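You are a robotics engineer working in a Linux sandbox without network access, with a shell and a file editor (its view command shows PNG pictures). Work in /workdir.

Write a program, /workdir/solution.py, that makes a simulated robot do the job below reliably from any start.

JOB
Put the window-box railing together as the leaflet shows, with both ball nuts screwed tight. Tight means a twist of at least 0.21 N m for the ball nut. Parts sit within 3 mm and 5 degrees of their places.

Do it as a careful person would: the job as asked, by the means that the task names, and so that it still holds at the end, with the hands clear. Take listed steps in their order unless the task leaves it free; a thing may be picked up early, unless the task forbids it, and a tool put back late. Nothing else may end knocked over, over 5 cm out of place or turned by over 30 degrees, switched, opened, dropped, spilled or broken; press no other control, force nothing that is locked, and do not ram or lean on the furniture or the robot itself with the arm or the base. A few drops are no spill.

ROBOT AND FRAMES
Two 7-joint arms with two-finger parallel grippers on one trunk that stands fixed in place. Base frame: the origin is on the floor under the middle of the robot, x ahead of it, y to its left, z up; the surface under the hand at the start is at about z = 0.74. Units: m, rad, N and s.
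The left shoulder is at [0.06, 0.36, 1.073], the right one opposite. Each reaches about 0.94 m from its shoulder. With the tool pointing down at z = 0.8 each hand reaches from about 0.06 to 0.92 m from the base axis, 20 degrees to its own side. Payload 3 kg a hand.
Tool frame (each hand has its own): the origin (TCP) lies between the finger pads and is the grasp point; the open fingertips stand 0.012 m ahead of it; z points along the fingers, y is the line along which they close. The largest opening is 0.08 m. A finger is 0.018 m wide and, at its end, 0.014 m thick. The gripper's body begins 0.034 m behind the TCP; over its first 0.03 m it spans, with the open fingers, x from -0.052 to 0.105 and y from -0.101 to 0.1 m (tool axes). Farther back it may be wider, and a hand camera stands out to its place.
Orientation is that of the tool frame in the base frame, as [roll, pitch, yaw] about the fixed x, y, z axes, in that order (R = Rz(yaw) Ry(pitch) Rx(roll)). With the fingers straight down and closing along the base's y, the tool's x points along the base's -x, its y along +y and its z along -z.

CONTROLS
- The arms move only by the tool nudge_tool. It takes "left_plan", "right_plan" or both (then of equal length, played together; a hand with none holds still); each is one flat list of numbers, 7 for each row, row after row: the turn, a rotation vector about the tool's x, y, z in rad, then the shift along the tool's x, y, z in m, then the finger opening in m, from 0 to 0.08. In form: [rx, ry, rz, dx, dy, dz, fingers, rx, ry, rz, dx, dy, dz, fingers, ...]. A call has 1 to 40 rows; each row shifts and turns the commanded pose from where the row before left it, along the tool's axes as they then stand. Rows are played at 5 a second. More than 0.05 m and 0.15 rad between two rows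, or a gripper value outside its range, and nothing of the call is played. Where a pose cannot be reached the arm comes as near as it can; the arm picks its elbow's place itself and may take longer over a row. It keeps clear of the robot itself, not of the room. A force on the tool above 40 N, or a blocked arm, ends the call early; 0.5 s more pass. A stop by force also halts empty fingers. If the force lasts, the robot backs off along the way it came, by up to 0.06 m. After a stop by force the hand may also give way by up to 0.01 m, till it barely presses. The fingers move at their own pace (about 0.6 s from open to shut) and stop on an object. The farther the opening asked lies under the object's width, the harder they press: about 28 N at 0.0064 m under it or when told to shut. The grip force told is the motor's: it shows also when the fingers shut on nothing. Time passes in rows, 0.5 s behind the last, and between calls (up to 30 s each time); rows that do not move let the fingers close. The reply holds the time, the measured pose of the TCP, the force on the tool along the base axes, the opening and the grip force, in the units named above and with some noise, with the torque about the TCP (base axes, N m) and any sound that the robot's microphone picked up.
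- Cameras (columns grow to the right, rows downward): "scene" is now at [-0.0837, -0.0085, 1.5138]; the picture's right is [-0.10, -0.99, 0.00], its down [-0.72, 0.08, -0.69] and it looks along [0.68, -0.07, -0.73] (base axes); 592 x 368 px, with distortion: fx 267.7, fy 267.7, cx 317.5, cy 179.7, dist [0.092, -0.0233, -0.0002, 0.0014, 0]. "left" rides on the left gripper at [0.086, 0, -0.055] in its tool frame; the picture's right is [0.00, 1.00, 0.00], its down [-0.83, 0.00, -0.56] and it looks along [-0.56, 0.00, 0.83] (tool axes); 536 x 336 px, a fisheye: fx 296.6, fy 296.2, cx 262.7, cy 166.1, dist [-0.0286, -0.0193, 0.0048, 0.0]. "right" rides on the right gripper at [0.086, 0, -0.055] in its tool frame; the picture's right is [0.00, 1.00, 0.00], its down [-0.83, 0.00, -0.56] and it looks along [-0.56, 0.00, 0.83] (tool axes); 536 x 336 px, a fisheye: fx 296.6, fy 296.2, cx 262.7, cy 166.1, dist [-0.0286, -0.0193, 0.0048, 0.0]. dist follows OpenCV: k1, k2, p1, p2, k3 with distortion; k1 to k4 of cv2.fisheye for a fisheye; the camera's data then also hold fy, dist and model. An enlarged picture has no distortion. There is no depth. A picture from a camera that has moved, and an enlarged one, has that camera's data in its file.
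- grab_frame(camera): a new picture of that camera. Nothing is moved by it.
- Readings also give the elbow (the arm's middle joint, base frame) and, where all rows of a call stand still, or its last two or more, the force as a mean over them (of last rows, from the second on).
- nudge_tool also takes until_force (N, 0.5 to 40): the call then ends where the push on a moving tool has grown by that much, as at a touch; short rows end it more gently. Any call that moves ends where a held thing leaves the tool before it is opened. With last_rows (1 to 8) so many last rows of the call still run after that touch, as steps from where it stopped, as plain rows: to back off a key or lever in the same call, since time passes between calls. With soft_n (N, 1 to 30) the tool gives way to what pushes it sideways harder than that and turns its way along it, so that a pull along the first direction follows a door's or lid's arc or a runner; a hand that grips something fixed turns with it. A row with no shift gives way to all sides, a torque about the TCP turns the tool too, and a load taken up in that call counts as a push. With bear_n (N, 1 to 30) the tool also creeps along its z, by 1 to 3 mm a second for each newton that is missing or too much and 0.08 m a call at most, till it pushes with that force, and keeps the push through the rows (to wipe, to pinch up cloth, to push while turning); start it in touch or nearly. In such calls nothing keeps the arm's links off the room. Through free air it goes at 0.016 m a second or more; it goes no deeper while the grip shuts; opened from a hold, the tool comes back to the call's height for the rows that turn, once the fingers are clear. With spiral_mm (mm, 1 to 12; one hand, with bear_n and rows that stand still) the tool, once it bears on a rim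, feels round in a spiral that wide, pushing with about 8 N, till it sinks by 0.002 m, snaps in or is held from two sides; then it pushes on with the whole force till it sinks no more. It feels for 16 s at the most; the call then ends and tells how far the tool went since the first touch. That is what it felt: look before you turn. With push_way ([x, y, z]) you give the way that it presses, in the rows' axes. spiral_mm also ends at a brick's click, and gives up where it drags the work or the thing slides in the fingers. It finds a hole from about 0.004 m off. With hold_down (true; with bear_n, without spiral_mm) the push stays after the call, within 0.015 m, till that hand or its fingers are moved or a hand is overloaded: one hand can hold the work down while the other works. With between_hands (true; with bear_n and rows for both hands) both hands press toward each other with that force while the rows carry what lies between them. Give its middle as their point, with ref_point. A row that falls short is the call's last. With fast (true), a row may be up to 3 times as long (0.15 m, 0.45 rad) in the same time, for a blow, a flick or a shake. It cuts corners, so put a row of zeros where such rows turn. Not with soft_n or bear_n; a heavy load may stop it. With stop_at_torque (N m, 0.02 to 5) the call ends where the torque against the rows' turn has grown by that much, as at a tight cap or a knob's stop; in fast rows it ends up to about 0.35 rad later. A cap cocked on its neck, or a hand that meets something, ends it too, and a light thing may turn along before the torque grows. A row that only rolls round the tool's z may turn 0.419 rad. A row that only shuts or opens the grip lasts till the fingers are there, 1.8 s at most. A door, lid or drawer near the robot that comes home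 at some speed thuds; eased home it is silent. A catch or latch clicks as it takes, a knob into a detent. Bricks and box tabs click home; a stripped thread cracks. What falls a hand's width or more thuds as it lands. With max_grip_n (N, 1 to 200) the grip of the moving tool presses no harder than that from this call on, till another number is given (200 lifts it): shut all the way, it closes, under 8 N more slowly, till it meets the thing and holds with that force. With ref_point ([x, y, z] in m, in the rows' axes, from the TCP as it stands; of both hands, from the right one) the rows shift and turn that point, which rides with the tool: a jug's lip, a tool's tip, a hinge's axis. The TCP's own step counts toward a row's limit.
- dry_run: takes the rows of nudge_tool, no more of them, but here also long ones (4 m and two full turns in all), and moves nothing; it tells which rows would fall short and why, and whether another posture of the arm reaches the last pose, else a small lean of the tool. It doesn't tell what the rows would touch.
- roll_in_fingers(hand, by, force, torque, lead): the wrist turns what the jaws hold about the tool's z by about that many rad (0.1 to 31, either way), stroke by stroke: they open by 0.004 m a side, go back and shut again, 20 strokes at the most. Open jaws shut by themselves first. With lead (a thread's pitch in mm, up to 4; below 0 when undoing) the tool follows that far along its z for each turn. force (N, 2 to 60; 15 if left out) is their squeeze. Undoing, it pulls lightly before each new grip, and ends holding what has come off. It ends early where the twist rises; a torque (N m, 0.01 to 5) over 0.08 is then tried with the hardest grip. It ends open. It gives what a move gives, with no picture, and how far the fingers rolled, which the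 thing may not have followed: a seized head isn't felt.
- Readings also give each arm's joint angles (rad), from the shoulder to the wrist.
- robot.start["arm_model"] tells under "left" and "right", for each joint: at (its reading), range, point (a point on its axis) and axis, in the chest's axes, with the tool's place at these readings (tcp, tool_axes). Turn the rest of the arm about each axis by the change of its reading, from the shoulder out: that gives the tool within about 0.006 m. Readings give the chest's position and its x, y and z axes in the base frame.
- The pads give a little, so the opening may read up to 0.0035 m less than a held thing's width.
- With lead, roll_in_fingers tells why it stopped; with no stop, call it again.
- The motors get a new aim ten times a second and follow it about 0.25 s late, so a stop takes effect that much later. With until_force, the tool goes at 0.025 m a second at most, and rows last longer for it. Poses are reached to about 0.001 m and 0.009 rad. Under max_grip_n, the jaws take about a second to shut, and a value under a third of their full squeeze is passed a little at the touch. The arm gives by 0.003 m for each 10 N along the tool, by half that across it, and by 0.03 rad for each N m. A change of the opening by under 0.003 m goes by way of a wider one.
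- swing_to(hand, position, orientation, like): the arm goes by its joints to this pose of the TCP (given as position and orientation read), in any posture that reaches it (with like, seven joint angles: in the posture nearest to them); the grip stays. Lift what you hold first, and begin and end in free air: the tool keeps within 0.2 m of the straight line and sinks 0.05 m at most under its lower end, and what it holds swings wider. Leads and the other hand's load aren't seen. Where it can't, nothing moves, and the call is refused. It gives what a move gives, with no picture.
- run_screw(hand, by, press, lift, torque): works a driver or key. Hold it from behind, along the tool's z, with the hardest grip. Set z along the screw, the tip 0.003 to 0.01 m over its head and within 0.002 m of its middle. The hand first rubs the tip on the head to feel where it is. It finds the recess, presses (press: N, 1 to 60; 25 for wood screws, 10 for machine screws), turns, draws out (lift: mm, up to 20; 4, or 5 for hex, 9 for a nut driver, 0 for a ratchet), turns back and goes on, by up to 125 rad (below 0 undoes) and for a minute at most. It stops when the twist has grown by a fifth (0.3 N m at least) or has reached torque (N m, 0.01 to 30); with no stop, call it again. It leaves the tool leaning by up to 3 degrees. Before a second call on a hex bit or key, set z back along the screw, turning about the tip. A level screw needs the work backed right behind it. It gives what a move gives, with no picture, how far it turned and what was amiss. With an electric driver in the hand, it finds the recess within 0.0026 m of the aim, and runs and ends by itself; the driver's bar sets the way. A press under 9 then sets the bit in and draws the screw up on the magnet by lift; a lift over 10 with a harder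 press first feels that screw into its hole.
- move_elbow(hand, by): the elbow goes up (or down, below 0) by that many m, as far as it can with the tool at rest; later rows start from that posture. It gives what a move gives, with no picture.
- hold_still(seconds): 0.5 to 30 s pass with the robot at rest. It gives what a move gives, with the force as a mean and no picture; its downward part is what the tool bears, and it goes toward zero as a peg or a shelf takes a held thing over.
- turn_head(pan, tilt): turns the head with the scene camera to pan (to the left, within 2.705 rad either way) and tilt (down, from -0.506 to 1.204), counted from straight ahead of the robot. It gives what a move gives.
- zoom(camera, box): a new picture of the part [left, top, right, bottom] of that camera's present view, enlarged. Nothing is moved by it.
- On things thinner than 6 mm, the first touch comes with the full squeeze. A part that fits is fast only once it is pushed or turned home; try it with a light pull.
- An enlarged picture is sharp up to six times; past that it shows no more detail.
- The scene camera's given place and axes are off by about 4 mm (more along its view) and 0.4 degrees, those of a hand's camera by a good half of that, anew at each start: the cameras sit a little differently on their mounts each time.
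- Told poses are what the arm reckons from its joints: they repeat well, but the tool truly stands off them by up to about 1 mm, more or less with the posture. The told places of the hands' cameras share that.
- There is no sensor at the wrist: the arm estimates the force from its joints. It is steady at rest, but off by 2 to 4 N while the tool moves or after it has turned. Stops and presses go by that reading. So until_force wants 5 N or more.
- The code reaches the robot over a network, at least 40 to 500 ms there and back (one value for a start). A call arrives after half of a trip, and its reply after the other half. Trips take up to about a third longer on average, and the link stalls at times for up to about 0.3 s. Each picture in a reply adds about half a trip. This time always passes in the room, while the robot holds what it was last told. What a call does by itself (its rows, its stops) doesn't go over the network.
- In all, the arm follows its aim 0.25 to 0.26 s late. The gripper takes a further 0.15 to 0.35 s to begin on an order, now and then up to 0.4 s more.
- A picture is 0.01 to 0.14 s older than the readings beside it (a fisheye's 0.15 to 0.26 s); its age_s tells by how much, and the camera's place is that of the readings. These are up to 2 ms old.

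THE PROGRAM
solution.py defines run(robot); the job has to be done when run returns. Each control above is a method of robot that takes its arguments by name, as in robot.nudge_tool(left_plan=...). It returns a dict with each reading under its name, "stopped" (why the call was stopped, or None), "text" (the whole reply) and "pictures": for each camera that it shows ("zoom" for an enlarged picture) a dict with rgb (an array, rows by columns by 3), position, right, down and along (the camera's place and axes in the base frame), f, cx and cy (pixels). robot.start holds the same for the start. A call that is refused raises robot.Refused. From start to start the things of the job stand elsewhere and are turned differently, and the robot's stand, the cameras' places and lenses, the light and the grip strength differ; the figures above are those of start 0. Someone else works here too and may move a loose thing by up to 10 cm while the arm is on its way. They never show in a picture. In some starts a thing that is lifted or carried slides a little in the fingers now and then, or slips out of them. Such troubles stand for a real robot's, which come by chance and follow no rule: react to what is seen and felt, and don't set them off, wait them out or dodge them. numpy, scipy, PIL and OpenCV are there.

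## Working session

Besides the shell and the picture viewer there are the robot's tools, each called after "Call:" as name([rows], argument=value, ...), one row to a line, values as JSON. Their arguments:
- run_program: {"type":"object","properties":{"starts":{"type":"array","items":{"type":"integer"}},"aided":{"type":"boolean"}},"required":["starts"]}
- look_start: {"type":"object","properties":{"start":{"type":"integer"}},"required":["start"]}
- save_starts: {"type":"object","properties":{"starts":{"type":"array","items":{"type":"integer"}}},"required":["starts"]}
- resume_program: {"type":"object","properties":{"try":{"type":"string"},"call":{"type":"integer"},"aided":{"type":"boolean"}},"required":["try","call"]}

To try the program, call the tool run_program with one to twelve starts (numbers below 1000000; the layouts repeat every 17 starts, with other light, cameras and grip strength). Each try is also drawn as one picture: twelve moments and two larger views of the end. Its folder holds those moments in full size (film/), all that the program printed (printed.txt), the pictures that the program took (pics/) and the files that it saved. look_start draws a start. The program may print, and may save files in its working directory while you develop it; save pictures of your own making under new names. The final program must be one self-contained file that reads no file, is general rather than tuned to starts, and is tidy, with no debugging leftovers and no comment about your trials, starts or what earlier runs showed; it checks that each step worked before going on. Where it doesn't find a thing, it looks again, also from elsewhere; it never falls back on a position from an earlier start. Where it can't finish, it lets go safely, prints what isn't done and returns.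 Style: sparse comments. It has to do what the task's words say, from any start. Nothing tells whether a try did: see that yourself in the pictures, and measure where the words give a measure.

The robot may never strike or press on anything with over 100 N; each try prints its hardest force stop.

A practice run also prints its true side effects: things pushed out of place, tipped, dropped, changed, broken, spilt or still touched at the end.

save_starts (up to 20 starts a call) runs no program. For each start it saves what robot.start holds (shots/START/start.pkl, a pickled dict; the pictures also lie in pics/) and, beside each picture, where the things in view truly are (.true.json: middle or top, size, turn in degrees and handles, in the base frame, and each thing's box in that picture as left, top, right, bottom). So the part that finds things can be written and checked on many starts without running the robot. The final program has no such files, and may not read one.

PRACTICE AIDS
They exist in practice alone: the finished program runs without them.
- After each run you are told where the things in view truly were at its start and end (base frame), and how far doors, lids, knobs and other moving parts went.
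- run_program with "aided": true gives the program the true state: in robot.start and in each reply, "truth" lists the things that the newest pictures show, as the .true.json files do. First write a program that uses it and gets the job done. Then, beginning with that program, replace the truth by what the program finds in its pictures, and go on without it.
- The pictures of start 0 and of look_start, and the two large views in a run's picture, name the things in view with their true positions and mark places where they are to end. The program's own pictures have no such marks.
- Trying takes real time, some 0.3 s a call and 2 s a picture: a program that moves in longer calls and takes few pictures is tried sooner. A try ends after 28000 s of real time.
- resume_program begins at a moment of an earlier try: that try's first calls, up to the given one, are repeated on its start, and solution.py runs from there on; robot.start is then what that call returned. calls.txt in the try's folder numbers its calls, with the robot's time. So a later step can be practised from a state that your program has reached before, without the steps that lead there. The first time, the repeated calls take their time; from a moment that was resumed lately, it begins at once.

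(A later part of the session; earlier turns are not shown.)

```bash
cd /workdir && sed -n 420,730p src/f_job.py
```

```text
    def seated(self, arm, kind, y):
        """The part, if it shows at its place from where the hand is or from another side."""
        part = Thing(kind, self.place(kind, y))
        spread = (0.0005, 0.0005, 0.002, 0.01, 0.01, 0.02) if kind == 'picket' else (0.001, 0.001, 0.003, 0, 0, 0.05)
        for T in (arm.pose, *(arm.eye_pose(part.middle, 0.33, yaw, 0.1) for yaw in (0.25, -0.25))):
            if T is arm.pose or arm.solve(T) is not None:
                if T is not arm.pose:
                    self.travel(arm, T)
                view, = self.prepare([arm.look(part.corners, 0.01)])
                pose, support = refine([view], part.shape, part.pose, spread, 0.003)
                seen = Thing(kind, pose)
                if (support > 0.55 and clarity(view, seen) > 0.4 and abs(pose[2, 3] - part.pose[2, 3]) < 0.003
                        and (LOOKS[kind][0] != 'brass' or likeness([view], seen) > 0.3)):
                    return seen
        return None

    def fit(self, move, y):
        arm, part = move.arm, move.part
        self.take(move)
        try:
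            entry = self.insert(self.hang(move, y) if move.goal is None else move, y)
            if part.kind == 'ball nut':
                tight = self.screw(arm, entry)
            else:
                if 'collar' in part.kind:
                    self.lower(arm)
                self.let_go(arm)
        except Trouble as trouble:
            if arm.held or part.kind == 'ball nut' or norm((trouble.near - self.place(part.kind, y)[:3, 3])[:2]) > 0.04:
                raise
            self.free_hands()
        self.loose.remove(part)
        self.fitted[part.kind, y] = Thing(part.kind, self.place(part.kind, y))
        if part.kind == 'ball nut':
            self.find_base_again()
        self.confirm(arm, part.kind, y)
        if part.kind == 'ball nut' and not tight and (part.kind, y) in self.fitted:
            self.doubts.append('a ball nut may not be tight')

    def confirm(self, arm, kind, y):
        """Checks the part just fitted. One that shows neither there nor elsewhere is taken to be on, with a doubt."""
        part = self.fitted.pop((kind, y))
        count = len(self.loose)
        seen = self.seated(arm, kind, y)
        if seen is None:
            self.look_round(part.middle)
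            if any(other.kind == kind for other in self.loose[count:]):
                return
            self.doubts.append(f'a {kind} may not sit right')
        self.fitted[kind, y] = seen or part

    # ---- moving parts to where they can be taken

    def set_down(self, arm, goal):
        self.travel(arm, shifted(goal, Z * 0.05) @ inv(arm.grip))
        arm.home_in(shifted(goal, Z * 0.04) @ inv(arm.grip), arm.grip[:3, 3], 0.001)
        arm.move(shifted(goal, -Z * 0.003) @ inv(arm.grip), step=0.005, until_force=7)
        self.let_go(arm)

    def put_back(self, arm):
        """Sets what the hand holds down where it came from, a picket also in the rack, or else on what is below it."""
        part, dots, axis = arm.held, self.obstacles(arm.held), (arm.pose @ arm.grip)[:3, 2]
        slots = [Thing('picket', self.rack.pose @ frame((x, 0, SLOT_FLOOR)))
                 for x in SLOTS if self.rack and part.kind == 'picket']
        others = cloud([other for other in self.loose if other is not part])
        goals = [arm.origin] + [T for slot in slots if slot.distance(others) > 0.005
                                for T in variants('picket', slot.pose)]
        move = Move(0, arm, inv(arm.grip), None, opening=arm.width + 0.019)
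        moves = by_cost(move._replace(goal=T, cost=set_down_cost(move, T, dots) + norm((T - arm.origin)[:3, 3]))
                        for T in goals if T[:3, 2] @ axis > 0.4)
        try:
            if not moves:
                raise Trouble(f'there is no place for a {part.kind}')
            self.set_down(arm, moves[0].goal)
            part.pose = moves[0].goal
        except Trouble:
            if arm.held:
                arm.move(shifted(arm.pose, Z * (TABLE - arm.pose[2, 3])), step=0.005, until_force=7)
                self.let_go(arm)
            self.loose.remove(part)

    def free_spots(self, part, dots):
        """Poses on the bare table with room for the part and the fingers, the handiest first."""
        spots, long = [], part.shape.size > 0.1
        half = np.ptp(apply(resting(part.kind, KIT[part.kind].rests[0]), part.shape.corners), axis=0) / 2
        half = np.full(2, half.max() + 0.01) if part.fallen and not long else half[:2]
        a, b = half + 0.015
        floor = np.mgrid[-a:a:0.004, -b:b:0.004, 0:1].reshape(3, -1).T
        box = np.array([[(*-half, 0), (*half, 0.05)]])
        yaws = (0, np.pi / 2, 0.8, -0.8) if long else (0,)
        for x, y, yaw in itertools.product(np.arange(-0.22, 0.2, 0.025), np.arange(-0.5, 0.7, 0.035), yaws):
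            T = self.base.pose @ upright(x, y, yaw, 0)
            cells = ((apply(T, floor)[:, :2] - CORNER) / CELL).astype(int)
            if (cells >= 0).all() and (cells < CELLS).all() and self.bare[tuple(cells.T)].mean() > 0.9:
                room = box_gap(apply(inv(T), dots[::3]), box)
                crowd = sum(max(0, 0.12 - norm((other.middle - T[:3, 3])[:2]))
                            for other in self.loose if other is not part)
                if room > 0.025 and norm((T[:3, 3] - part.middle)[:2]) > 0.03:
                    way = 0.3 * norm((T[:3, 3] - part.middle)[:2]) + 3 * max(0, 0.085 - self.inland(T[:3, 3]))
                    spots.append((np.hypot(x + 0.15, 0.4 * y) + 3 * max(0, 0.05 - room) + 2 * crowd + way, T))
        return [T for _, T in sorted(spots, key=lambda spot: spot[0])]

    def easiest(self, moves, dots, *bounds):
        """As easiest, but a grasp that has been tried before counts as harder."""
        def tries(T):
            return sum(norm(T[:3, 3] - old[:3, 3]) < 0.006 and norm(T[:3, :3] - old[:3, :3]) < 0.15
                       for old in self.grasps[-6:])

        moves = [move._replace(cost=move.cost + 0.3 * tries(move.source @ move.grasp)) for move in moves]
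        return easiest(moves, dots, *bounds)

    def relay(self, moves, suits):
        """Makes one of the moves, ending on a free spot at a pose that suits; tells whether there was a way."""
        if not moves:
            return False
        part = moves[0].part
        dots = self.obstacles(part)
        moves = self.easiest(moves, dots, np.inf, 0.3)[:4]
        turns = 2 if part.shape.size > 0.1 else 8 if part.fallen else 4
        for spot in self.free_spots(part, dots)[:40] if moves else ():
            ends = [move._replace(goal=spot @ frame(rot=Z * 2 * np.pi * k / turns) @ move.goal)
                    for move in moves for k in range(turns)]
            for move in by_cost(end._replace(cost=end.cost + set_down_cost(end, end.goal, dots)) for end in ends)[:3]:
                skew = 0 if part.fallen else yaw_of(inv(move.source) @ part.pose)
                there = Thing(part.kind, move.goal @ frame(rot=Z * skew))
                if move.cost < moves[0].cost + 0.9 and suits(there):
                    self.carry(move, there)
                    return True
        return False

    def carry(self, move, there):
        fallen = move.part.fallen
        self.take(move)
        self.set_down(move.arm, move.goal)
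        move.part.pose = there.pose
        if fallen:
            self.loose.remove(move.part)
            self.look_round(there.middle)

    def railing_before(self, kind):
        """The things that stay put, with the railing as it will stand when the kind's turn comes."""
        kinds = list(KIT)[:list(KIT).index(kind)]
        return cloud([thing for thing in self.things() if thing.kind not in KIT]
                     + [Thing(other, self.place(other, y)) for other in kinds for y in KIT[other].places])

    def handy(self, part):
        """Whether the part can be taken easily when its turn comes."""
        limit = 0.15 if part.kind == 'ball nut' else 0.5
        moves = [move for move in shifting_moves(self.arms, part) if move.cost < limit]
        return bool(easiest(moves, self.railing_before(part.kind), 0.8))

    def bring_forward(self, part, suits):
        """Stands the part up or moves it to a better spot; tells whether there was a way."""
        if part.fallen == (part.kind == 'picket'):
            return self.relay(shifting_moves(self.arms, part), suits)
        if part.kind == 'picket':
            return False
        dots = self.obstacles(part)
        return (self.relay(righting_moves(self.arms, part), lambda there: True)
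                or self.relay(shifting_moves(self.arms, part),
                              lambda there: easiest(righting_moves(self.arms, there), dots, 1.5)))

    def make_reachable(self, parts, suits):
        """Moves one of the parts, or else a neighbour that may be in the hand's way."""
        if any(self.bring_forward(part, suits) for part in parts):
            return True
        pairs = [(other.distance(cloud([part])), other, part) for part in parts for other in self.loose
                 if other not in parts and other.kind != 'picket']
        return any(self.bring_forward(other, lambda there: there.distance(cloud([part])) > 0.11 and self.handy(there))
                   for distance, other, part in sorted(pairs, key=lambda pair: pair[0]) if distance < 0.1)

    def clear_the_way(self):
        """Moves forward one of the parts that the pickets would shut in; tells whether it did."""
        parts = [part for part in self.loose if part.kind != 'picket' and (part.fallen or not self.handy(part))]
        return self.make_reachable(parts, self.handy)

    def slider(self, way):
        """The arm that can best slide the railing that way by its middle picket, if there is room."""
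        if ('picket', 0.0) not in self.fitted:
            return None
        others, T = self.things(self.railing()), self.base.pose @ HANDLE
        for other in others:
            gaps = [box_gap(apply(inv(self.base.pose), cloud([other]) - t * way), self.base.shape.boxes)
                    for t in np.linspace(0, 1, 9)]
            if min(gaps) < min(0.012, gaps[0] - 0.001):
                return None
        if min(self.inland(corner + way) for corner in self.base.corners[::5]) < 0.04:
            return None
        poses = [T @ frame(-Z * 0.055), T, shifted(T, way), shifted(T, way) @ frame(-Z * 0.055)]
        boxes, dots = hand_boxes(HANDLE_OPENING), cloud(others)
        moves = by_cost(Move(path_cost(arm, poses, boxes, dots), arm, T, None) for arm in self.arms)
        return moves[0].arm if moves else None

    def slide(self, arm, way):
        T = self.base.pose @ HANDLE
        arm.opening = HANDLE_OPENING
        self.travel(arm, T @ frame(-Z * 0.055))
        arm.home_in(T @ frame(-Z * 0.03), within=0.001)
        arm.move(T, step=0.01, until_force=8)
        arm.set_fingers(0, max_grip_n=200)
        start = arm.pose
        if abs(arm.width - KIT['picket'].width) < 0.004:
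            arm.move(shifted(start, way), step=0.005, until_force=30)
        self.shift_railing(frame((arm.pose - start)[:3, 3] * (1, 1, 0)))
        arm.set_fingers(HANDLE_OPENING)
        arm.move(arm.pose @ frame(-Z * 0.055))
        self.find_base_again()

    def open_up(self, parts):
        """Slides the railing away from a part that it shuts in; tells whether there was a way."""
        best, limit = None, np.inf
        for way in np.array(SLIDES):
            arm = self.slider(way)
            self.shift_railing(frame(way))
            for part in parts if arm else ():
                for move in easiest(shifting_moves(self.arms, part), self.obstacles(part), limit - 0.1)[:1]:
                    best, limit = (arm, way), move.cost
            self.shift_railing(frame(-way))
        if best:
            self.home = self.base.middle if self.home is None else self.home
            self.slide(*best)
        return bool(best)

    def slide_home(self):
        if self.home is not None:
            way = (self.home - self.base.middle) * (1, 1, 0)
            arm = self.slider(way)
            if arm:
                self.home = None
                self.slide(arm, way)

    # ---- the steps

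    def advance(self, kind, y):
        """Makes one move towards having a part of the kind at the place y."""
        parts = [part for part in self.loose if part.kind == kind]
        if not parts:
            raise Trouble(f'a {kind} is not to be found', near=self.base.middle)
        if kind == 'picket' and y == HOLES[0] and self.clear_the_way():
            return
        puts = ways_to_fit(self.arms, kind, self.place(kind, y, 'entry'), cloud(self.things(parts)))
        best = []
        for part in parts:
            limit = best[0].cost if best else np.inf
            best = self.easiest(fitting_moves(puts, part), self.obstacles(part), limit) or best
        if best:
            self.fit(best[0], y)
        elif not (self.make_reachable(parts, lambda there: easiest(fitting_moves(puts, there), self.obstacles(), 1.5))
                  or self.open_up(parts)):
            raise Trouble(f'no {kind} can be reached', near=parts[0].middle)

    def free_hands(self):
        for arm in self.arms:
            if arm.held:
                self.put_back(arm)
            if arm.opening < 0.005:
                arm.set_fingers(0.05, max_grip_n=200)

    def recover(self, trouble):
        """Forgets what may have been moved, and looks for it."""
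        self.free_hands()
        near, kind = trouble.near, trouble.part and trouble.part.kind
        if near is None:
            self.find_base_again()
            near = self.base.middle
        self.loose = [part for part in self.loose if part is not trouble.part and not part.kind == kind == 'picket'
                      and (part.kind == 'rail' or part.distance((*near[:2], TABLE)) > 0.045)]
        self.look_round(near)

    def complete(self, kind, y):
        trouble, met = None, []
        for _ in range(PATIENCE):
            try:
                if trouble:
                    self.recover(trouble)
                trouble = None
                if (kind, y) in self.fitted:
                    return self.slide_home()
                self.advance(kind, y)
            except Trouble as latest:
                trouble = latest
                met.append(str(trouble))
                if met.count(met[-1]) > 5:
                    break
        raise trouble or Trouble(f'a {kind} does not get to its place')

    def assemble(self):
        self.survey()
        for kind in KIT:
            for y in KIT[kind].places:
                self.complete(kind, y)

    def finish(self):
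        self.free_hands()
        for arm in self.arms:
            self.park(arm)


def run(robot):
    job = Job(robot)
    for stage in (job.assemble, job.finish):
        try:
            stage()
        except (Trouble, robot.Refused) as trouble:
            print('Stopped:', trouble)
    undone = [kind for kind in KIT for y in KIT[kind].places if (kind, y) not in job.fitted]
    notes = [f'{undone.count(kind)} x {kind} not fitted' for kind in KIT if kind in undone] + job.doubts
    print('Not done: ' + '; '.join(notes) if notes else 'The railing is assembled.')
```

```bash
cd /workdir && cat src/b_parts.py src/d_arm.py
```

```text
# ---------------------------------------------------------------- the kit, each part standing on z = 0

HOLES = [0.056 * k for k in range(-2, 3)]
POSTS = [-0.175, 0.175]
TUBE_TOP, POST_TOP, STUD_TOP, HOLE_FLOOR = 0.0455, 0.1755, 0.205, 0.009
PICKET_LENGTH, RAIL_HEIGHT = 0.205, 0.014
PICKET_TOP, RAIL_TOP = HOLE_FLOOR + PICKET_LENGTH, POST_TOP + RAIL_HEIGHT
SLOTS, SLOT_FLOOR = [0.052 * k for k in range(-2, 3)], 0.006


def collar_shape(half, wall, top, height, hole):
    return Shape([bar(half, 0, wall, 0.0014) + square(top, height, 0.0014)], [square(hole, height, 0.0004)])


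def base_shape():
    solids = [[(x, y, z + 0.0255) for y in (-0.1995, 0.1995) for x, z, _ in square((0.0195, 0.02), 0, 0.0014)]]
    for y in POSTS:
        solids += [bar((0.06, 0.0198), 0, 0.0053, at=(0, y)),
                   bar(0.0125, TUBE_TOP, POST_TOP - 0.0025, 0.0012, (0, y)) + square(0.01, POST_TOP, 0.0006, (0, y)),
                   turned([(0.004, POST_TOP), (0.004, STUD_TOP - 0.001), (0.003, STUD_TOP)], (0, y))]
    return Shape(solids, [square(0.0062, TUBE_TOP, at=(0, y)) for y in HOLES])


SHAPES = {
    'base': base_shape(),
    'rack': Shape([bar((0.1325, 0.0403), 0, 0.04)]),
    'leaflet': Shape([[(x, y, z) for y in (-0.21, 0.21) for x, z in ((0, 0), (0.155, 0.257), (0.16, 0))]],
                     spacing=0.02),
    'picket': Shape([bar(0.0027, 0, PICKET_LENGTH, 0.0002) + bar(0.006, 0.007, PICKET_LENGTH - 0.007, 0.0003)]),
    'rail': Shape([bar((0.0147, 0.195), 0, RAIL_HEIGHT - 0.001, 0.001) + square((0.0137, 0.194), RAIL_HEIGHT, 0.0005)],
                  [square(0.0067, RAIL_HEIGHT, at=(0, y)) for y in HOLES]
                  + [circle(0.0046, RAIL_HEIGHT, (0, y)) for y in POSTS]),
    'post collar': collar_shape(0.0194, 0.0114, 0.0158, 0.0187, 0.013),
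    'picket collar': collar_shape(0.013, 0.0102, 0.0095, 0.0168, 0.0065),
    'finial': Shape([bar(0.011, 0, 0.026, 0.0009) + square(0.0065, 0.03, 0.0009),
                     turned([(0.005, 0.031), (0.0102, 0.0358), (0.011, 0.0412), (0.0073, 0.05), (0.0023, 0.0555)])],
                    [square(0.011, 0.026, 0.0009)]),
    'ball nut': Shape([turned([(0.0118, 0), (0.0118, 0.008)]),
                       turned([(0.01, 0.009), (0.0159, 0.016), (0.0159, 0.0254), (0.0131, 0.0313), (0.0103, 0.0347),
                               (0.005, 0.0372)])]),
}


# places: along the base; seat: height of the part's foot when home; entry: height at which it meets the work;
# depth: how far it is pushed on from above; hold: height of the pads on the part; turns: in how many ways it fits;
# rests: the tilts at which it may lie on the table; rights: a tilt from which it falls upright.
Kind = namedtuple('Kind', 'places seat entry depth hold width turns rests rights')
LYING, FLAT = (0, np.pi / 2), (0, np.pi / 2, 2.05, np.pi)
KIT = {
    'post collar': Kind(POSTS, TUBE_TOP, STUD_TOP, 0.0425, 0.006, 0.0388, 4, FLAT, 0.6),
    'picket': Kind(HOLES, HOLE_FLOOR, TUBE_TOP, TUBE_TOP - HOLE_FLOOR, PICKET_LENGTH - 0.019, 0.012, 4, LYING[1:], 0),
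    'picket collar': Kind(HOLES, TUBE_TOP, PICKET_TOP, 0.0425, 0.006, 0.026, 4, FLAT, 0.6),
    'rail': Kind([0.0], POST_TOP, PICKET_TOP, PICKET_TOP - POST_TOP, 0.0135, 0.03, 2, (0,), 0),
    'ball nut': Kind(POSTS, RAIL_TOP, STUD_TOP, 0.008, 0.02, 0.032, 8, (0, 1.35), 0.15),
    'finial': Kind(HOLES, RAIL_TOP, PICKET_TOP, PICKET_TOP - RAIL_TOP, 0.022, 0.022, 4, LYING, 0.17),
}


class Thing:
    def __init__(self, kind, pose):
        self.kind, self.shape, self.pose = kind, SHAPES[kind], pose

    @property
    def corners(self):
        return apply(self.pose, self.shape.corners)

    @property
    def middle(self):
        return apply(self.pose, self.shape.bounds[0].mean(0))

    @property
    def tilt(self):
        return np.arccos(np.clip(self.pose[2, 2], -1, 1))

    @property
    def fallen(self):
        return self.tilt > 0.5

    def distance(self, P):
        return box_gap(apply(inv(self.pose), np.atleast_2d(P)), self.shape.bounds)

    def spun(self, angle):
        """The pose turned about the vertical through the middle."""
        return frame(self.middle, Z * angle) @ frame(-self.middle) @ self.pose


def resting(kind, tilt):
    """The pose of a part that is tilted about its x axis and lies centred on z = 0."""
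    thing = Thing(kind, frame(rot=X * tilt))
    return shifted(thing.pose, -np.r_[thing.middle[:2], thing.corners[:, 2].min()])


# ---------------------------------------------------------------- arms

OPEN = 0.08
ZOOM_LIMIT = 0.13


class Trouble(Exception):
    """A step did not go as planned; a part may have gone astray near some place."""

    def __init__(self, words, part=None, near=None):
        super().__init__(words)
        self.part, self.spot = part, near

    @property
    def near(self):
        return self.part.middle if self.spot is None and self.part else self.spot


def hand_pose(p, yaw=0.0, lean=0.0):
    """Fingers down, the camera on the robot's side at yaw 0; lean swings the fingers away from the camera."""
    return frame(p, Z * yaw) @ frame(rot=-Y * lean) @ frame(rot=Y * np.pi)


def finger_shape(width):
    solids = []
    for side in (1, -1):
        def slab(z, inner, outer, half):
            return [(x, side * (width / 2 + y), z) for x in (-half, half) for y in (inner, outer)]
        solids += [slab(0.012, 0, 0.014, 0.009) + slab(-0.007, 0, 0.016, 0.0095),
                   slab(-0.007, 0.009, 0.016, 0.0095) + slab(-0.036, 0.018, 0.027, 0.0105)]
    return Shape(solids)


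class Arm:
    def __init__(self, robot, name):
        self.robot, self.name = robot, name
        start = robot.start
        model = start['arm_model'][name]
        chest = frame(start['chest position'], np.array(start['chest axes']).T)
        self.zero, self.limits = np.array(model['at']), np.array(model['range'])
        self.points = apply(chest, model['point'])
        self.axes = np.array(model['axis']) @ chest[:3, :3].T
        self.axes /= norm(self.axes, axis=1, keepdims=True)
        self.tool = chest @ frame(model['tcp'], Rotation.from_matrix(np.array(model['tool_axes']).T).as_matrix())
        self.side = np.sign(self.points[0, 1])
        self.opening, self.rested, self.parked = OPEN, True, False
        self.held = self.grip = self.clasp = self.origin = None
        self.note(start)
        self.lens = start['pictures'][name]
        self.camera = inv(self.pose) @ View(self.lens).told
        self.mount = np.eye(4)

    def note(self, reply):
        n = self.name
        self.pose = frame(reply[n + '_position'], Rotation.from_euler('xyz', reply[n + '_orientation']).as_matrix())
        self.joints, self.width = np.array(reply[n + '_joint angles']), reply[n + '_width']
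        self.force = np.array(reply[n + '_wrist_force'])
        return reply

    def forward(self, q):
        """The tool's pose and each joint's point and axis."""
        T, points, axes = np.eye(4), [], []
        for point, axis, angle in zip(self.points, self.axes, q - self.zero):
            points.append(T[:3, :3] @ point + T[:3, 3])
            axes.append(T[:3, :3] @ axis)
            R = cv2.Rodrigues(axis * angle)[0]
            T = T @ frame(point - R @ point, R)
        return T @ self.tool, np.array(points), np.array(axes)

    def solve(self, T, near=None):
        """Joint angles for the tool pose T with the elbow up, or swung out as in near; None if there are none."""
        out = T[:3, 3] - 0.2 * T[:3, 2] - self.points[0]
        if norm(out) > 0.81 or np.hypot(out[0], out[1] + 2 * self.points[0, 1]) < 0.26:
            return None
        if near is None:
            near = np.array([np.arctan2(out[1], out[0]) * self.axes[0, 2], 0.2, 0, 1.8, 0, 1.2, 0])
            now, _, axes = self.forward(near)
            near[6] = wrap(yaw_of(T) - yaw_of(now)) * np.sign(axes[6, 2])
        q, free = near * 1.0, [0, 1, 3, 4, 5, 6]
        for _ in range(25):
            now, points, axes = self.forward(q)
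            miss = np.r_[T[:3, 3] - now[:3, 3], 0.3 * cv2.Rodrigues(T[:3, :3] @ now[:3, :3].T)[0].ravel()]
            if norm(miss) < 2e-4:
                q[6] = wrap(q[6] - self.limits[6].mean()) + self.limits[6].mean()
                fits = (q > self.limits[:, 0] + 0.08) & (q < self.limits[:, 1] - 0.08)
                return q if fits.all() and q[3] > 0.68 else None
            J = np.c_[np.cross(axes, now[:3, 3] - points), 0.3 * axes].T[:, free]
            change = np.linalg.solve(J.T @ J + 1e-4 * np.eye(6), J.T @ miss)
            q[free] += change * min(1, 0.5 / np.abs(change).max())
            q[3] = max(q[3], 0.55)
        return None

    def links(self, q):
        """The tool's pose, and capsules (end, end, radius) round the forearm and wrist."""
        T, points, axes = self.forward(q)
        wrist, elbow, across, down = points[5], points[3], -self.side * axes[5], T[:3, 2]
        along = axes[4] * np.sign(axes[4] @ (wrist - elbow))
        knuckle = T[:3, 3] - 0.207 * down
        return T, [(wrist - 0.384 * along, wrist - 0.2 * along, 0.062),
                   (elbow - 0.06 * across, elbow + 0.06 * across, 0.065),
                   (wrist - 0.2 * along + 0.05 * across, wrist + 0.085 * across, 0.05),
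                   (wrist - 0.01 * across, wrist + 0.085 * across, 0.055), (wrist, knuckle, 0.052),
                   (knuckle - 0.04 * down, knuckle + 0.07 * down, 0.05)]

    def call(self, control, **arguments):
        self.rested = control == 'hold_still'
        reply = self.note(getattr(self.robot, control)(**arguments))
        if self.held and self.width < self.clasp - 0.007:
            part, self.held = self.held, None
            raise Trouble(f'a {part.kind} slipped out of the fingers', part, self.pose[:3, 3])
        return reply

    def stages(self, a, b):
        """Postures on the way from a to b, so close that between them the tool keeps near the straight line.

        Where it would not, swing_to takes a detour of its own that is blind to the work."""
        P = np.array([self.forward(q)[0][:3, 3] for q in np.linspace(a, b, 9)])
        if norm(P - np.linspace(P[0], P[-1], 9), axis=1).max() < 0.14 and P[:, 2].min() > P[::8, 2].min() - 0.03:
            return [b]
        return self.stages(a, (a + b) / 2) + self.stages((a + b) / 2, b)

    def swing(self, q):
        """Goes by the joints to the posture q; where that is refused, row by row."""
        for like in self.stages(self.joints, q):
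            T = self.forward(like)[0]
            try:
                stopped = self.call('swing_to', hand=self.name, position=T[:3, 3].tolist(), like=like.tolist(),
                                    orientation=Rotation.from_matrix(T[:3, :3]).as_euler('xyz').tolist())['stopped']
            except self.robot.Refused:
                way = np.linspace(self.joints, like, int(np.abs(like - self.joints).max() / 0.5) + 2)[1:]
                stopped = self.move(*(self.forward(posture)[0] for posture in way))
            if stopped:
                raise Trouble('the arm was stopped on its way')

    def play(self, rows, **options):
        reply = None
        for i in range(0, len(rows), 40):
            reply = self.call('nudge_tool', **{self.name + '_plan': np.ravel(rows[i:i + 40]).tolist()}, **options)
            if reply['stopped']:
                break
        return reply

    def follow(self, path, **options):
        """Goes through the poses, a row for each; gives the reason if it was stopped."""
        steps = [inv(a) @ b for a, b in zip([self.pose] + path, path)]
        return self.play([[*rotvec(s), *s[:3, 3], self.opening] for s in steps], **options)['stopped']

    def move(self, *poses, step=0.03, **options):
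        path = []
        for A, B in zip((self.pose, *poses), poses):
            n = max(1, int(np.ceil(max(norm((B - A)[:3, 3]) / step, norm(rotvec(inv(A) @ B)) / 0.13))))
            path += [between(A, B, i / n) for i in range(1, n + 1)]
        return self.follow(path, **options)

    def go(self, *poses, step=0.045):
        """A move through free air."""
        if self.move(*poses, step=step):
            raise Trouble('the arm was stopped on its way')

    def home_in(self, T, points=(0, 0, 0), within=0.0005):
        """Goes to T and corrects till the points, given in the tool's frame, are truly at their places."""
        for _ in range(5):
            stopped = self.move(T)
            miss = norm((apply(self.pose, points) - apply(T, points))[..., :2], axis=-1).max()
            if stopped or (miss < within and norm(rotvec(inv(self.pose) @ T)) < 0.012):
                return stopped

    def set_fingers(self, opening, **options):
        self.opening = opening
        self.play([[0, 0, 0, 0, 0, 0, opening]] * 2, **options)

    def eye_pose(self, point, distance, yaw=0.0, lean=0.0):
        """The tool pose from which the camera looks at point."""
        T = hand_pose((0, 0, 0), yaw, lean)
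        return shifted(T, np.array(point) - apply(T @ self.camera, Z * distance))

    def look(self, points, margin=0.01):
        """An enlarged picture of the points and their surroundings."""
        if not self.rested:
            self.call('hold_still', seconds=0.5)
        q = apply(inv(self.pose @ self.camera), np.atleast_2d(points))
        pad = margin / norm(q, axis=1).min()
        radius = np.hypot(q[:, 0], q[:, 1]) + 1e-9
        angle = np.minimum(np.arctan2(radius, q[:, 2]), 1.2)
        bent = angle * np.polyval([*self.lens['dist'][::-1], 1], angle ** 2)
        uv = q[:, :2] * (bent / radius)[:, None]
        middle, half = (uv.min(0) + uv.max(0)) / 2, np.maximum(np.ptp(uv, axis=0) / 2 + pad, ZOOM_LIMIT)
        size = np.array(self.lens['rgb'].shape[1::-1])
        low, high = ((middle + s * half) * self.lens['f'] + (self.lens['cx'], self.lens['cy']) for s in (-1, 1))
        low = np.clip(low, 0, size - 40)
        high = np.clip(high, low + 40, size)
        pic = self.robot.zoom(camera=self.name, box=[int(v) for v in (*low, *high)])['pictures']['zoom']
        view = View(pic, self.mount)
        view.tool = view.told @ inv(self.camera)
        view.hand = view.blockers = [(finger_shape(self.width), view.tool)]
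        return view
```

```bash
cd /workdir && cat src/c_view.py
```

```text
# ---------------------------------------------------------------- pictures

class View:
    """An undistorted picture. told is the camera's reported pose, mount the correction to it."""

    def __init__(self, pic, mount=None):
        axes = Rotation.from_matrix(np.array([pic['right'], pic['down'], pic['along']]).T).as_matrix()
        self.told = frame(pic['position'], axes)
        self.pose = self.told if mount is None else self.told @ mount
        self.f, self.centre = pic['f'], np.array([pic['cx'], pic['cy']]) - 0.5
        self.rgb, self.hand, self.blockers, self.fields = pic['rgb'], [], [], {}
        r, g, b = np.log(cv2.GaussianBlur(self.rgb.astype(np.float32), (0, 0), 0.7) + 12).transpose(2, 0, 1)
        self.features = np.dstack([(r + g + b) / 3, 1.5 * (r - b), 1.5 * (g - (r + b) / 2)])

    def project(self, P, pose=None):
        q = apply(inv(self.pose if pose is None else pose), P)
        return self.centre + self.f * q[..., :2] / np.maximum(q[..., 2:], 1e-3)

    def inside(self, uv, margin=3):
        return ((uv > margin) & (uv < np.array(self.rgb.shape[1::-1]) - 1 - margin)).all(-1)

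    def shows(self, thing):
        """The share of the thing that lies in the picture and behind nothing known."""
        P = apply(thing.pose, thing.shape.dots[::len(thing.shape.dots) // 60])
        seen = self.inside(self.project(P))
        for other, pose in self.blockers:
            seen &= ~other.hides(apply(inv(pose), self.pose[:3, 3]), apply(inv(pose), P))
        return seen.mean()

    def on_plane(self, uv, z):
        d = np.c_[(np.atleast_2d(uv) - self.centre) / self.f, np.ones(len(np.atleast_2d(uv)))] @ self.pose[:3, :3].T
        return self.pose[:3, 3] + d * (z - self.pose[2, 3]) / d[:, 2:]

    def lines(self, shape, T, step):
        """Points on the shape's visible lines, with their pixels and the lines' normals there."""
        eye = self.pose[:3, 3]
        edge, t, P = shape.outline(apply(inv(T), eye), step)
        uv = self.project(apply(T, P))
        keep = self.inside(uv)
        for other, pose in self.blockers:
            keep &= ~other.hides(apply(inv(pose), eye), apply(inv(pose) @ T, P))
        a, b = shape.corners[shape.ends[edge].T]
        way = (b - a) / norm(b - a, axis=1, keepdims=True)
        d = self.project(apply(T, P + 1e-4 * way)) - uv
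        length = norm(d, axis=1)
        keep &= length > 0.3 * np.median(length) if len(P) else keep
        self.picked = edge[keep], t[keep]
        return P[keep], uv[keep], (d[:, ::-1] * (1, -1) / (length[:, None] + 1e-9))[keep]

    def scale(self, P):
        """Pixels per metre at the points."""
        return self.f / max(np.mean(apply(inv(self.pose), P)[..., 2]), 0.02)

    def edges_near(self, uv, normal, reach):
        """Offset and strength of the best edge across each line point."""
        reach = int(np.ceil(reach)) + 2
        s = np.arange(-reach, reach + 1)
        profile = 0
        for t in (-3, -1.5, 0, 1.5, 3):
            at = (uv[:, None] + s[None, :, None] * normal[:, None] + t * (normal[:, ::-1] * (1, -1))[:, None])
            profile = profile + cv2.remap(self.features, at.astype(np.float32), None, cv2.INTER_LINEAR,
                                          borderMode=cv2.BORDER_REPLICATE) / 5
        slope = norm(profile[:, 2:] - profile[:, :-2], axis=2) / 2
        left, mid, right = slope[:, :-2], slope[:, 1:-1], slope[:, 2:]
        peak = (mid >= left) & (mid > right)
        k = np.argmax(peak * np.sqrt(mid) * np.exp(-0.5 * (s[2:-2] / reach) ** 2), axis=1)
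        rows = np.arange(len(k))
        left, mid, right, peak = left[rows, k], mid[rows, k], right[rows, k], peak[rows, k]
        return s[2:-2][k] + peak * (right - left) / (2 * np.maximum(2 * mid - left - right, 1e-6)), mid * peak

    def match(self, shape, T, offsets, grain):
        """How well the shape's lines lie on edges with its pose T moved by each offset; grain is their spacing."""
        P, _, normal = self.lines(shape, T, max(1.5 * grain, shape.size / 40))
        if len(P) < 8:
            return np.zeros(len(offsets))
        k = min(1.0, 0.8 ** round(np.log(1.3 / (grain * self.scale(apply(T, P)))) / np.log(0.8)))
        if k not in self.fields:
            small = cv2.resize(self.features, None, fx=k, fy=k, interpolation=cv2.INTER_AREA)
            gx, gy = (cv2.Sobel(cv2.GaussianBlur(small, (0, 0), 0.6), -1, i, 1 - i, scale=1 / 8) for i in (1, 0))
            xx, yy, xy = (gx * gx).sum(2), (gy * gy).sum(2), (gx * gy).sum(2)
            energy = np.sqrt((xx + yy) * (xx + yy + 0.08 ** 2) + 1e-12)
            self.fields[k] = np.dstack([xx - yy, 2 * xy]) / energy[..., None]
        uv = self.project(apply(T, P) + offsets[:, None])
        seen = cv2.remap(self.fields[k], ((uv + 0.5) * k - 0.5).astype(np.float32), None, cv2.INTER_LINEAR)
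        twice = np.c_[normal[:, 0] ** 2 - normal[:, 1] ** 2, 2 * normal[:, 0] * normal[:, 1]]
        return (seen * twice).sum(2).mean(1)

    def silhouette(self, things, grow=0):
        mask = np.zeros(self.rgb.shape[:2], np.uint8)
        for shape, T in things:
            for solid in shape.solids:
                if apply(inv(self.pose) @ T, solid)[:, 2].min() > 0.02:
                    cv2.fillConvexPoly(mask, cv2.convexHull(self.project(apply(T, solid)).round().astype(np.int32)), 1)
        return cv2.dilate(mask, np.ones((2 * grow + 1,) * 2, np.uint8)) > 0

    def colours(self, table_points):
        """How much each pixel looks like each material, judged against the table's colour."""
        uv = self.project(table_points)
        u, v = uv[self.inside(uv)].astype(int).T
        free = ~self.silhouette(self.hand)[v, u]
        table = np.median(self.features[v[free], u[free]] if free.sum() > 20 else self.features.reshape(-1, 3), axis=0)
        light, red, green = (self.features - table).transpose(2, 0, 1)

        def over(value, soft):
            return np.clip(0.5 + value / soft, 0, 1).astype(np.float16)

        return {'iron': over(-red - 0.22, 0.15) * over(-light - 0.3, 0.25),
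                'shiny iron': over(-red - 0.3, 0.15) * over(-light - 0.05, 0.15),
                'brass': over(red - 0.4, 0.3) * over(green - 0.13, 0.1),
                'wood': over(red - 0.22, 0.2) * over(0.13 - green, 0.1),
                'zinc': over(-red - 0.25, 0.15) * over(light + 0.7, 0.25),
                'table': over(0.3 - abs(light), 0.1) * over(0.2 - np.hypot(red, green), 0.08),
                'paper': over(light - 0.12, 0.15) * over(-red - 0.08, 0.1) * over(red + 0.42, 0.1)}


def search(views, shape, starts, span, grain, axes=(X, Y)):
    """The best match among the start poses, each moved over a grid."""
    steps = np.arange(-round(span / grain), round(span / grain) + 1) * grain
    offsets = np.array(list(itertools.product(steps, repeat=len(axes)))) @ np.array(axes)
    scores = np.array([np.mean([v.match(shape, T, offsets, grain) for v in views], axis=0) for T in starts])
    i, j = np.unravel_index(np.argmax(scores), scores.shape)
    return shifted(starts[i], offsets[j])


def fit(views, shape, pose_of, spread, reach=0.002):
    """Adjusts x, from zero, till the lines of the shape at pose_of(x, view) lie on the pictures' edges.

    Gives x and the share of the lines that the pictures bear out."""
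    spread = np.array(spread, float)
    x, support = np.zeros(len(spread)), 0.0
    for reach in np.geomspace(reach, 0.0005, 4):
        found = []
        for view in views:
            T = pose_of(x, view)
            P, uv, normal = view.lines(shape, T, min(shape.size / 50, 0.002))
            if len(P) >= 8:
                pixels = max(reach * view.scale(apply(T, P)), 2)
                offset, strength = view.edges_near(uv, normal, pixels)
                found.append((view, P, uv + offset[:, None] * normal, normal, pixels / 3, strength))
        if not found:
            return x, 0.0
        strength = np.concatenate([f[5] for f in found])

        def misses(x):
            return np.concatenate([((v.project(apply(pose_of(x, v), P)) - uv) * n).sum(1) / s
                                   for v, P, uv, n, s, _ in found])

        J = np.array([misses(x + d) - misses(x) for d in np.diag(spread * 1e-2)]).T / 1e-2
        for _ in range(5):
            r = misses(x)
            w = 0.5 * strength ** 2 / (strength ** 2 + 0.02 ** 2) / (1 + r ** 2) ** 2
            x -= spread * np.linalg.solve(J.T @ (w[:, None] * J) + np.eye(len(x)), J.T @ (w * r) + x / spread)
        support = np.mean((np.abs(misses(x)) < 1.5) & (strength > 0.012))
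    return x, support


def refine(views, shape, T, spread, reach=0.002, axes=np.eye(4)):
    """Fits the pose T; spread is how far it may be off along and round the axes, which are given in its frame."""
    def pose_of(x, _=None):
        return T @ axes @ frame(x[:3], x[3:]) @ inv(axes)

    x, support = fit(views, shape, pose_of, np.maximum(spread, 1e-7), reach)
    return pose_of(x), support


def calibrate(views, base):
    """The camera's place on its mount and the base's pose, from pictures of the base taken from many sides."""
    def pose_of(x, view):
        return view.pose @ inv(view.pose @ frame(x[:3], x[3:6])) @ base @ frame((*x[6:8], 0), Z * x[8])

    mount = np.eye(4)
    for reach in (0.008, 0.004, 0.002, 0.001):
        x, support = fit(views, SHAPES['base'], pose_of, [0.002] * 3 + [0.004] * 3 + [0.005, 0.005, 0.02], reach)
        mount, base = mount @ frame(x[:3], x[3:6]), base @ frame((*x[6:8], 0), Z * x[8])
        for view in views:
            view.pose = view.told @ mount
    return mount, base, support


# ---------------------------------------------------------------- finding things on the table

CELL, CORNER, CELLS = 0.002, np.array([0.2, -0.85]), (450, 850)
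LOOKS = {'base': ('iron', (0.04, 0.1, 0.16)), 'rack': ('wood', (0.01, 0.035)), 'rail': ('shiny iron', (0.012,)),
         'post collar': ('iron', (0.005, 0.012)), 'picket collar': ('iron', (0.005, 0.012)), 'picket': ('zinc', ()),
         'finial': ('brass', (0.005, 0.02, 0.04)), 'ball nut': ('brass', (0.02,))}


def table_grid(centre, half):
    return np.array([(centre[0] + x, centre[1] + y, TABLE) for x in np.arange(-half[0], half[0], 0.02)
                     for y in np.arange(-half[1], half[1], 0.02)])


def layer(views, material, z):
    """The material's share in all pictures of each cell of the level plane at height z."""
    total, count = np.zeros(CELLS, np.float32), np.zeros(CELLS, np.float32)
    cells = np.array([[0, CELL, CORNER[0]], [CELL, 0, CORNER[1]], [0, 0, TABLE + z], [0, 0, 1]])
    for view in views:
        lens = np.array([[view.f, 0, view.centre[0]], [0, view.f, view.centre[1]], [0, 0, 1]])
        seen = np.dstack([view.materials[material].astype(np.float32) * view.free, view.free])
        flat = cv2.warpPerspective(seen, lens @ inv(view.pose)[:3] @ cells, CELLS[::-1],
                                   flags=cv2.INTER_LINEAR | cv2.WARP_INVERSE_MAP)
        total, count = total + flat[..., 0], count + flat[..., 1]
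    return total / np.maximum(count, 0.5)


def candidates(views, kind, rest, yaws, number, area):
    """Poses where the kind's cross sections are filled with its material and their surroundings are not."""
    shape, (material, heights) = SHAPES[kind], LOOKS[kind]
    if rest[2, 2] < 0.9:
        heights = [Thing(kind, rest).middle[2]]
    layers = [layer(views, material, z) * area for z in heights]
    half = int(np.abs(apply(rest, shape.corners)[:, :2]).max() * 1.3 / CELL) + 8
    grid = np.mgrid[-half:half + 1, -half:half + 1].transpose(1, 2, 0) * CELL
    kernels = []
    for z in heights:
        inner = shape.holds(apply(inv(rest), np.dstack([grid, np.full(grid.shape[:2], z)])))
        far = cv2.distanceTransform((~inner).astype(np.uint8), cv2.DIST_L2, 3)
        ring = (far > 2) & (far < 7)
        kernels.append((inner / inner.sum() - 0.8 * ring / ring.sum()).astype(np.float32) / len(heights))
    turns = [cv2.getRotationMatrix2D((half, half), np.degrees(yaw), 1) for yaw in yaws]
    scores = [sum(cv2.filter2D(filled, -1, cv2.warpAffine(k, turn, k.shape)) for filled, k in zip(layers, kernels))
              for turn in turns]
    best, which, poses = np.max(scores, axis=0), np.argmax(scores, axis=0), []
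    while len(poses) < number and best.max() > 0.2:
        i, j = np.unravel_index(np.argmax(best), CELLS)
        poses.append(upright(*(CORNER + CELL * np.array([i, j])), yaws[which[i, j]]) @ rest)
        cv2.circle(best, (int(j), int(i)), 12, 0, -1)
    return poses


def prepare(views, table_points, known):
    for view in views:
        view.materials = view.colours(table_points)
        view.blockers = view.hand + [(thing.shape, thing.pose) for thing in known]
        view.free = ~(view.silhouette(view.hand, 8) | view.silhouette(view.blockers, 3))


def table_cells(bare, centre):
    """The cells within the table's edges: the stretch, ahead and across, that is mostly bare wood."""
    i, j = ((centre - CORNER) / CELL).astype(int)
    inside = np.zeros(CELLS, bool)
    rows = np.flatnonzero(bare[:i - 50, j - 250:j + 250].mean(1) < 0.25)
    front = rows[-1] + 1 if len(rows) else 0
    edges = np.flatnonzero(np.r_[True, bare[front + 5:front + 200, 1:-1].max(0) < 0.5, True]
                           | (bare[front + 5:front + 200].mean(0) < 0.6) & (abs(np.arange(CELLS[1]) - j) > 265))
    inside[front:, edges[edges < j].max():edges[edges > j].min()] = True
    return inside


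def settle(views, thing, span, grain, turns):
    """The pose of a thing on the table, looked for within the span and among the turns, and its support."""
    found = Thing(thing.kind, search(views, thing.shape, [thing.spun(a) for a in turns], span, grain))
    if thing.kind == 'rail':
        # Its long edges fit anywhere; only the holes and ends tell its place lengthwise.
        along = [found.pose @ frame(Y * y) for y in np.arange(-4.5 * span, 4.5 * span, 0.002)]
        found.pose = search(views, thing.shape, along, 0, 0.002)
    level = inv(found.pose) @ frame(found.middle)
    return refine(views, thing.shape, found.pose, (0.005, 0.005, 0, 0, 0, 0.1), 1.5 * grain, level)


def settle_picket(views, picket):
    """The same for a fallen picket, which may rest on something with either end."""
    level = upright(*picket.middle[:2], yaw_of(picket.pose))
    starts = [level @ frame(rot=Z * turn) @ resting('picket', np.pi / 2 + slope)
              for turn in np.arange(-0.06, 0.061, 0.02)
              for slope in (-0.5, -0.35, -0.22, -0.1, 0, 0.1, 0.22, 0.35, 0.5)]
    T = search(views, picket.shape, starts, 0.036, 0.003)
    T = search(views, picket.shape, [T], 0.04, 0.0015, [T[:3, 2]])
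    return refine(views, picket.shape, T, (0.004, 0.004, 0.004, 0.04, 0.04, 0), 0.004, frame(Z * PICKET_LENGTH / 2))


def likeness(views, thing):
    """How much of the thing's outline is filled with its material, and how little of the margin round it."""
    inner, outer = [], []
    for view in views:
        body = view.silhouette([(thing.shape, thing.pose)])
        gap = int(0.002 * view.scale(thing.middle)) + 2
        near, far = (view.silhouette([(thing.shape, thing.pose)], n * gap) for n in (1, 2))
        material = view.materials[LOOKS[thing.kind][0]]
        inner.append(material[body & view.free if (body & view.free).sum() > 0.2 * body.sum() else body])
        outer.append(material[far & ~near & view.free])
    inner, outer = np.concatenate(inner, dtype=float), np.concatenate(outer, dtype=float)
    return inner.sum() / max(len(inner), 1) - outer.sum() / max(len(outer), 1)


def clarity(view, thing):
    """How well the picture's edges run along the thing's lines: about 0 by chance, 0.6 or more where it is there."""
    return view.match(thing.shape, thing.pose, np.zeros((1, 3)), 0.0005)[0]


def identify(views, thing):
    """Tries each way that a small part may lie; gives the best score and the part lying so."""
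    found = []
    for tilt in KIT[thing.kind].rests:
        other = Thing(thing.kind, upright(*thing.middle[:2]) @ resting(thing.kind, tilt))
        turns = np.arange(0, 6.28 if 0 < tilt < np.pi else 1.57, 0.13)
        other.pose, support = settle(views, other, 0.012, 0.0015, turns)
        found.append((support * min(1, likeness(views, other) / 0.4), other))
    return max(found, key=lambda f: f[0])


def turns_to_try(thing):
    if thing.shape.size > 0.1:
        return np.arange(-0.06, 0.061, 0.02)
    return [0] if thing.kind == 'ball nut' and not thing.fallen else np.arange(-0.8, 0.79, 0.16)


def find(views, kind, number, area=True, tilt=0.0):
    """Things of the kind that the pictures may show at this tilt, each with a score up to 1."""
    large = SHAPES[kind].size > 0.1
    yaws = np.arange(-1.57, 1.57, 0.06) if large else np.arange(0, 6.28 if 0 < tilt < np.pi else 1.57, 0.2)
    found = []
    for T in candidates(views, kind, resting(kind, tilt), yaws, number, area):
        thing = Thing(kind, T)
        showing = [v for v in views if v.shows(thing) > (0.25 if large else 0.6)]
        if showing:
            if kind == 'picket':
                thing.pose, support = settle_picket(showing, thing)
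            else:
                span, grain = (0.021, 0.003) if large else (0.005, 0.001)
                thing.pose, support = settle(showing, thing, span, grain, turns_to_try(thing))
            found.append((support * min(1, likeness(showing, thing) / 0.55), thing))
    return sorted(found, key=lambda f: -f[0])


def find_leaflet(view):
    paper = cv2.morphologyEx((view.materials['paper'] > 0.5).astype(np.uint8), cv2.MORPH_CLOSE, np.ones((7, 7)))
    best = None, 0
    for contour in cv2.findContours(cv2.morphologyEx(paper, cv2.MORPH_OPEN, np.ones((9, 9))), 0, 2)[0]:
        ends = view.on_plane(cv2.approxPolyDP(cv2.convexHull(contour), 4, True)[:, 0], TABLE)
        for a, b in zip(ends, np.roll(ends, 1, axis=0)):
            if 0.2 < norm(a - b) < 0.5 and abs(a[0] - b[0]) < abs(a[1] - b[1]) and 0.4 < a[0] < 1.2:
                T = upright(*((a + b) / 2)[:2], wrap(np.arctan2(a[0] - b[0], b[1] - a[1]), np.pi))
                T = search([view], SHAPES['leaflet'], [T], 0.1, 0.008)
                found = settle([view], Thing('leaflet', T), 0.016, 0.004, (-0.06, -0.03, 0, 0.03, 0.06))
                best = max(best, found, key=lambda f: f[1])
    return best
```

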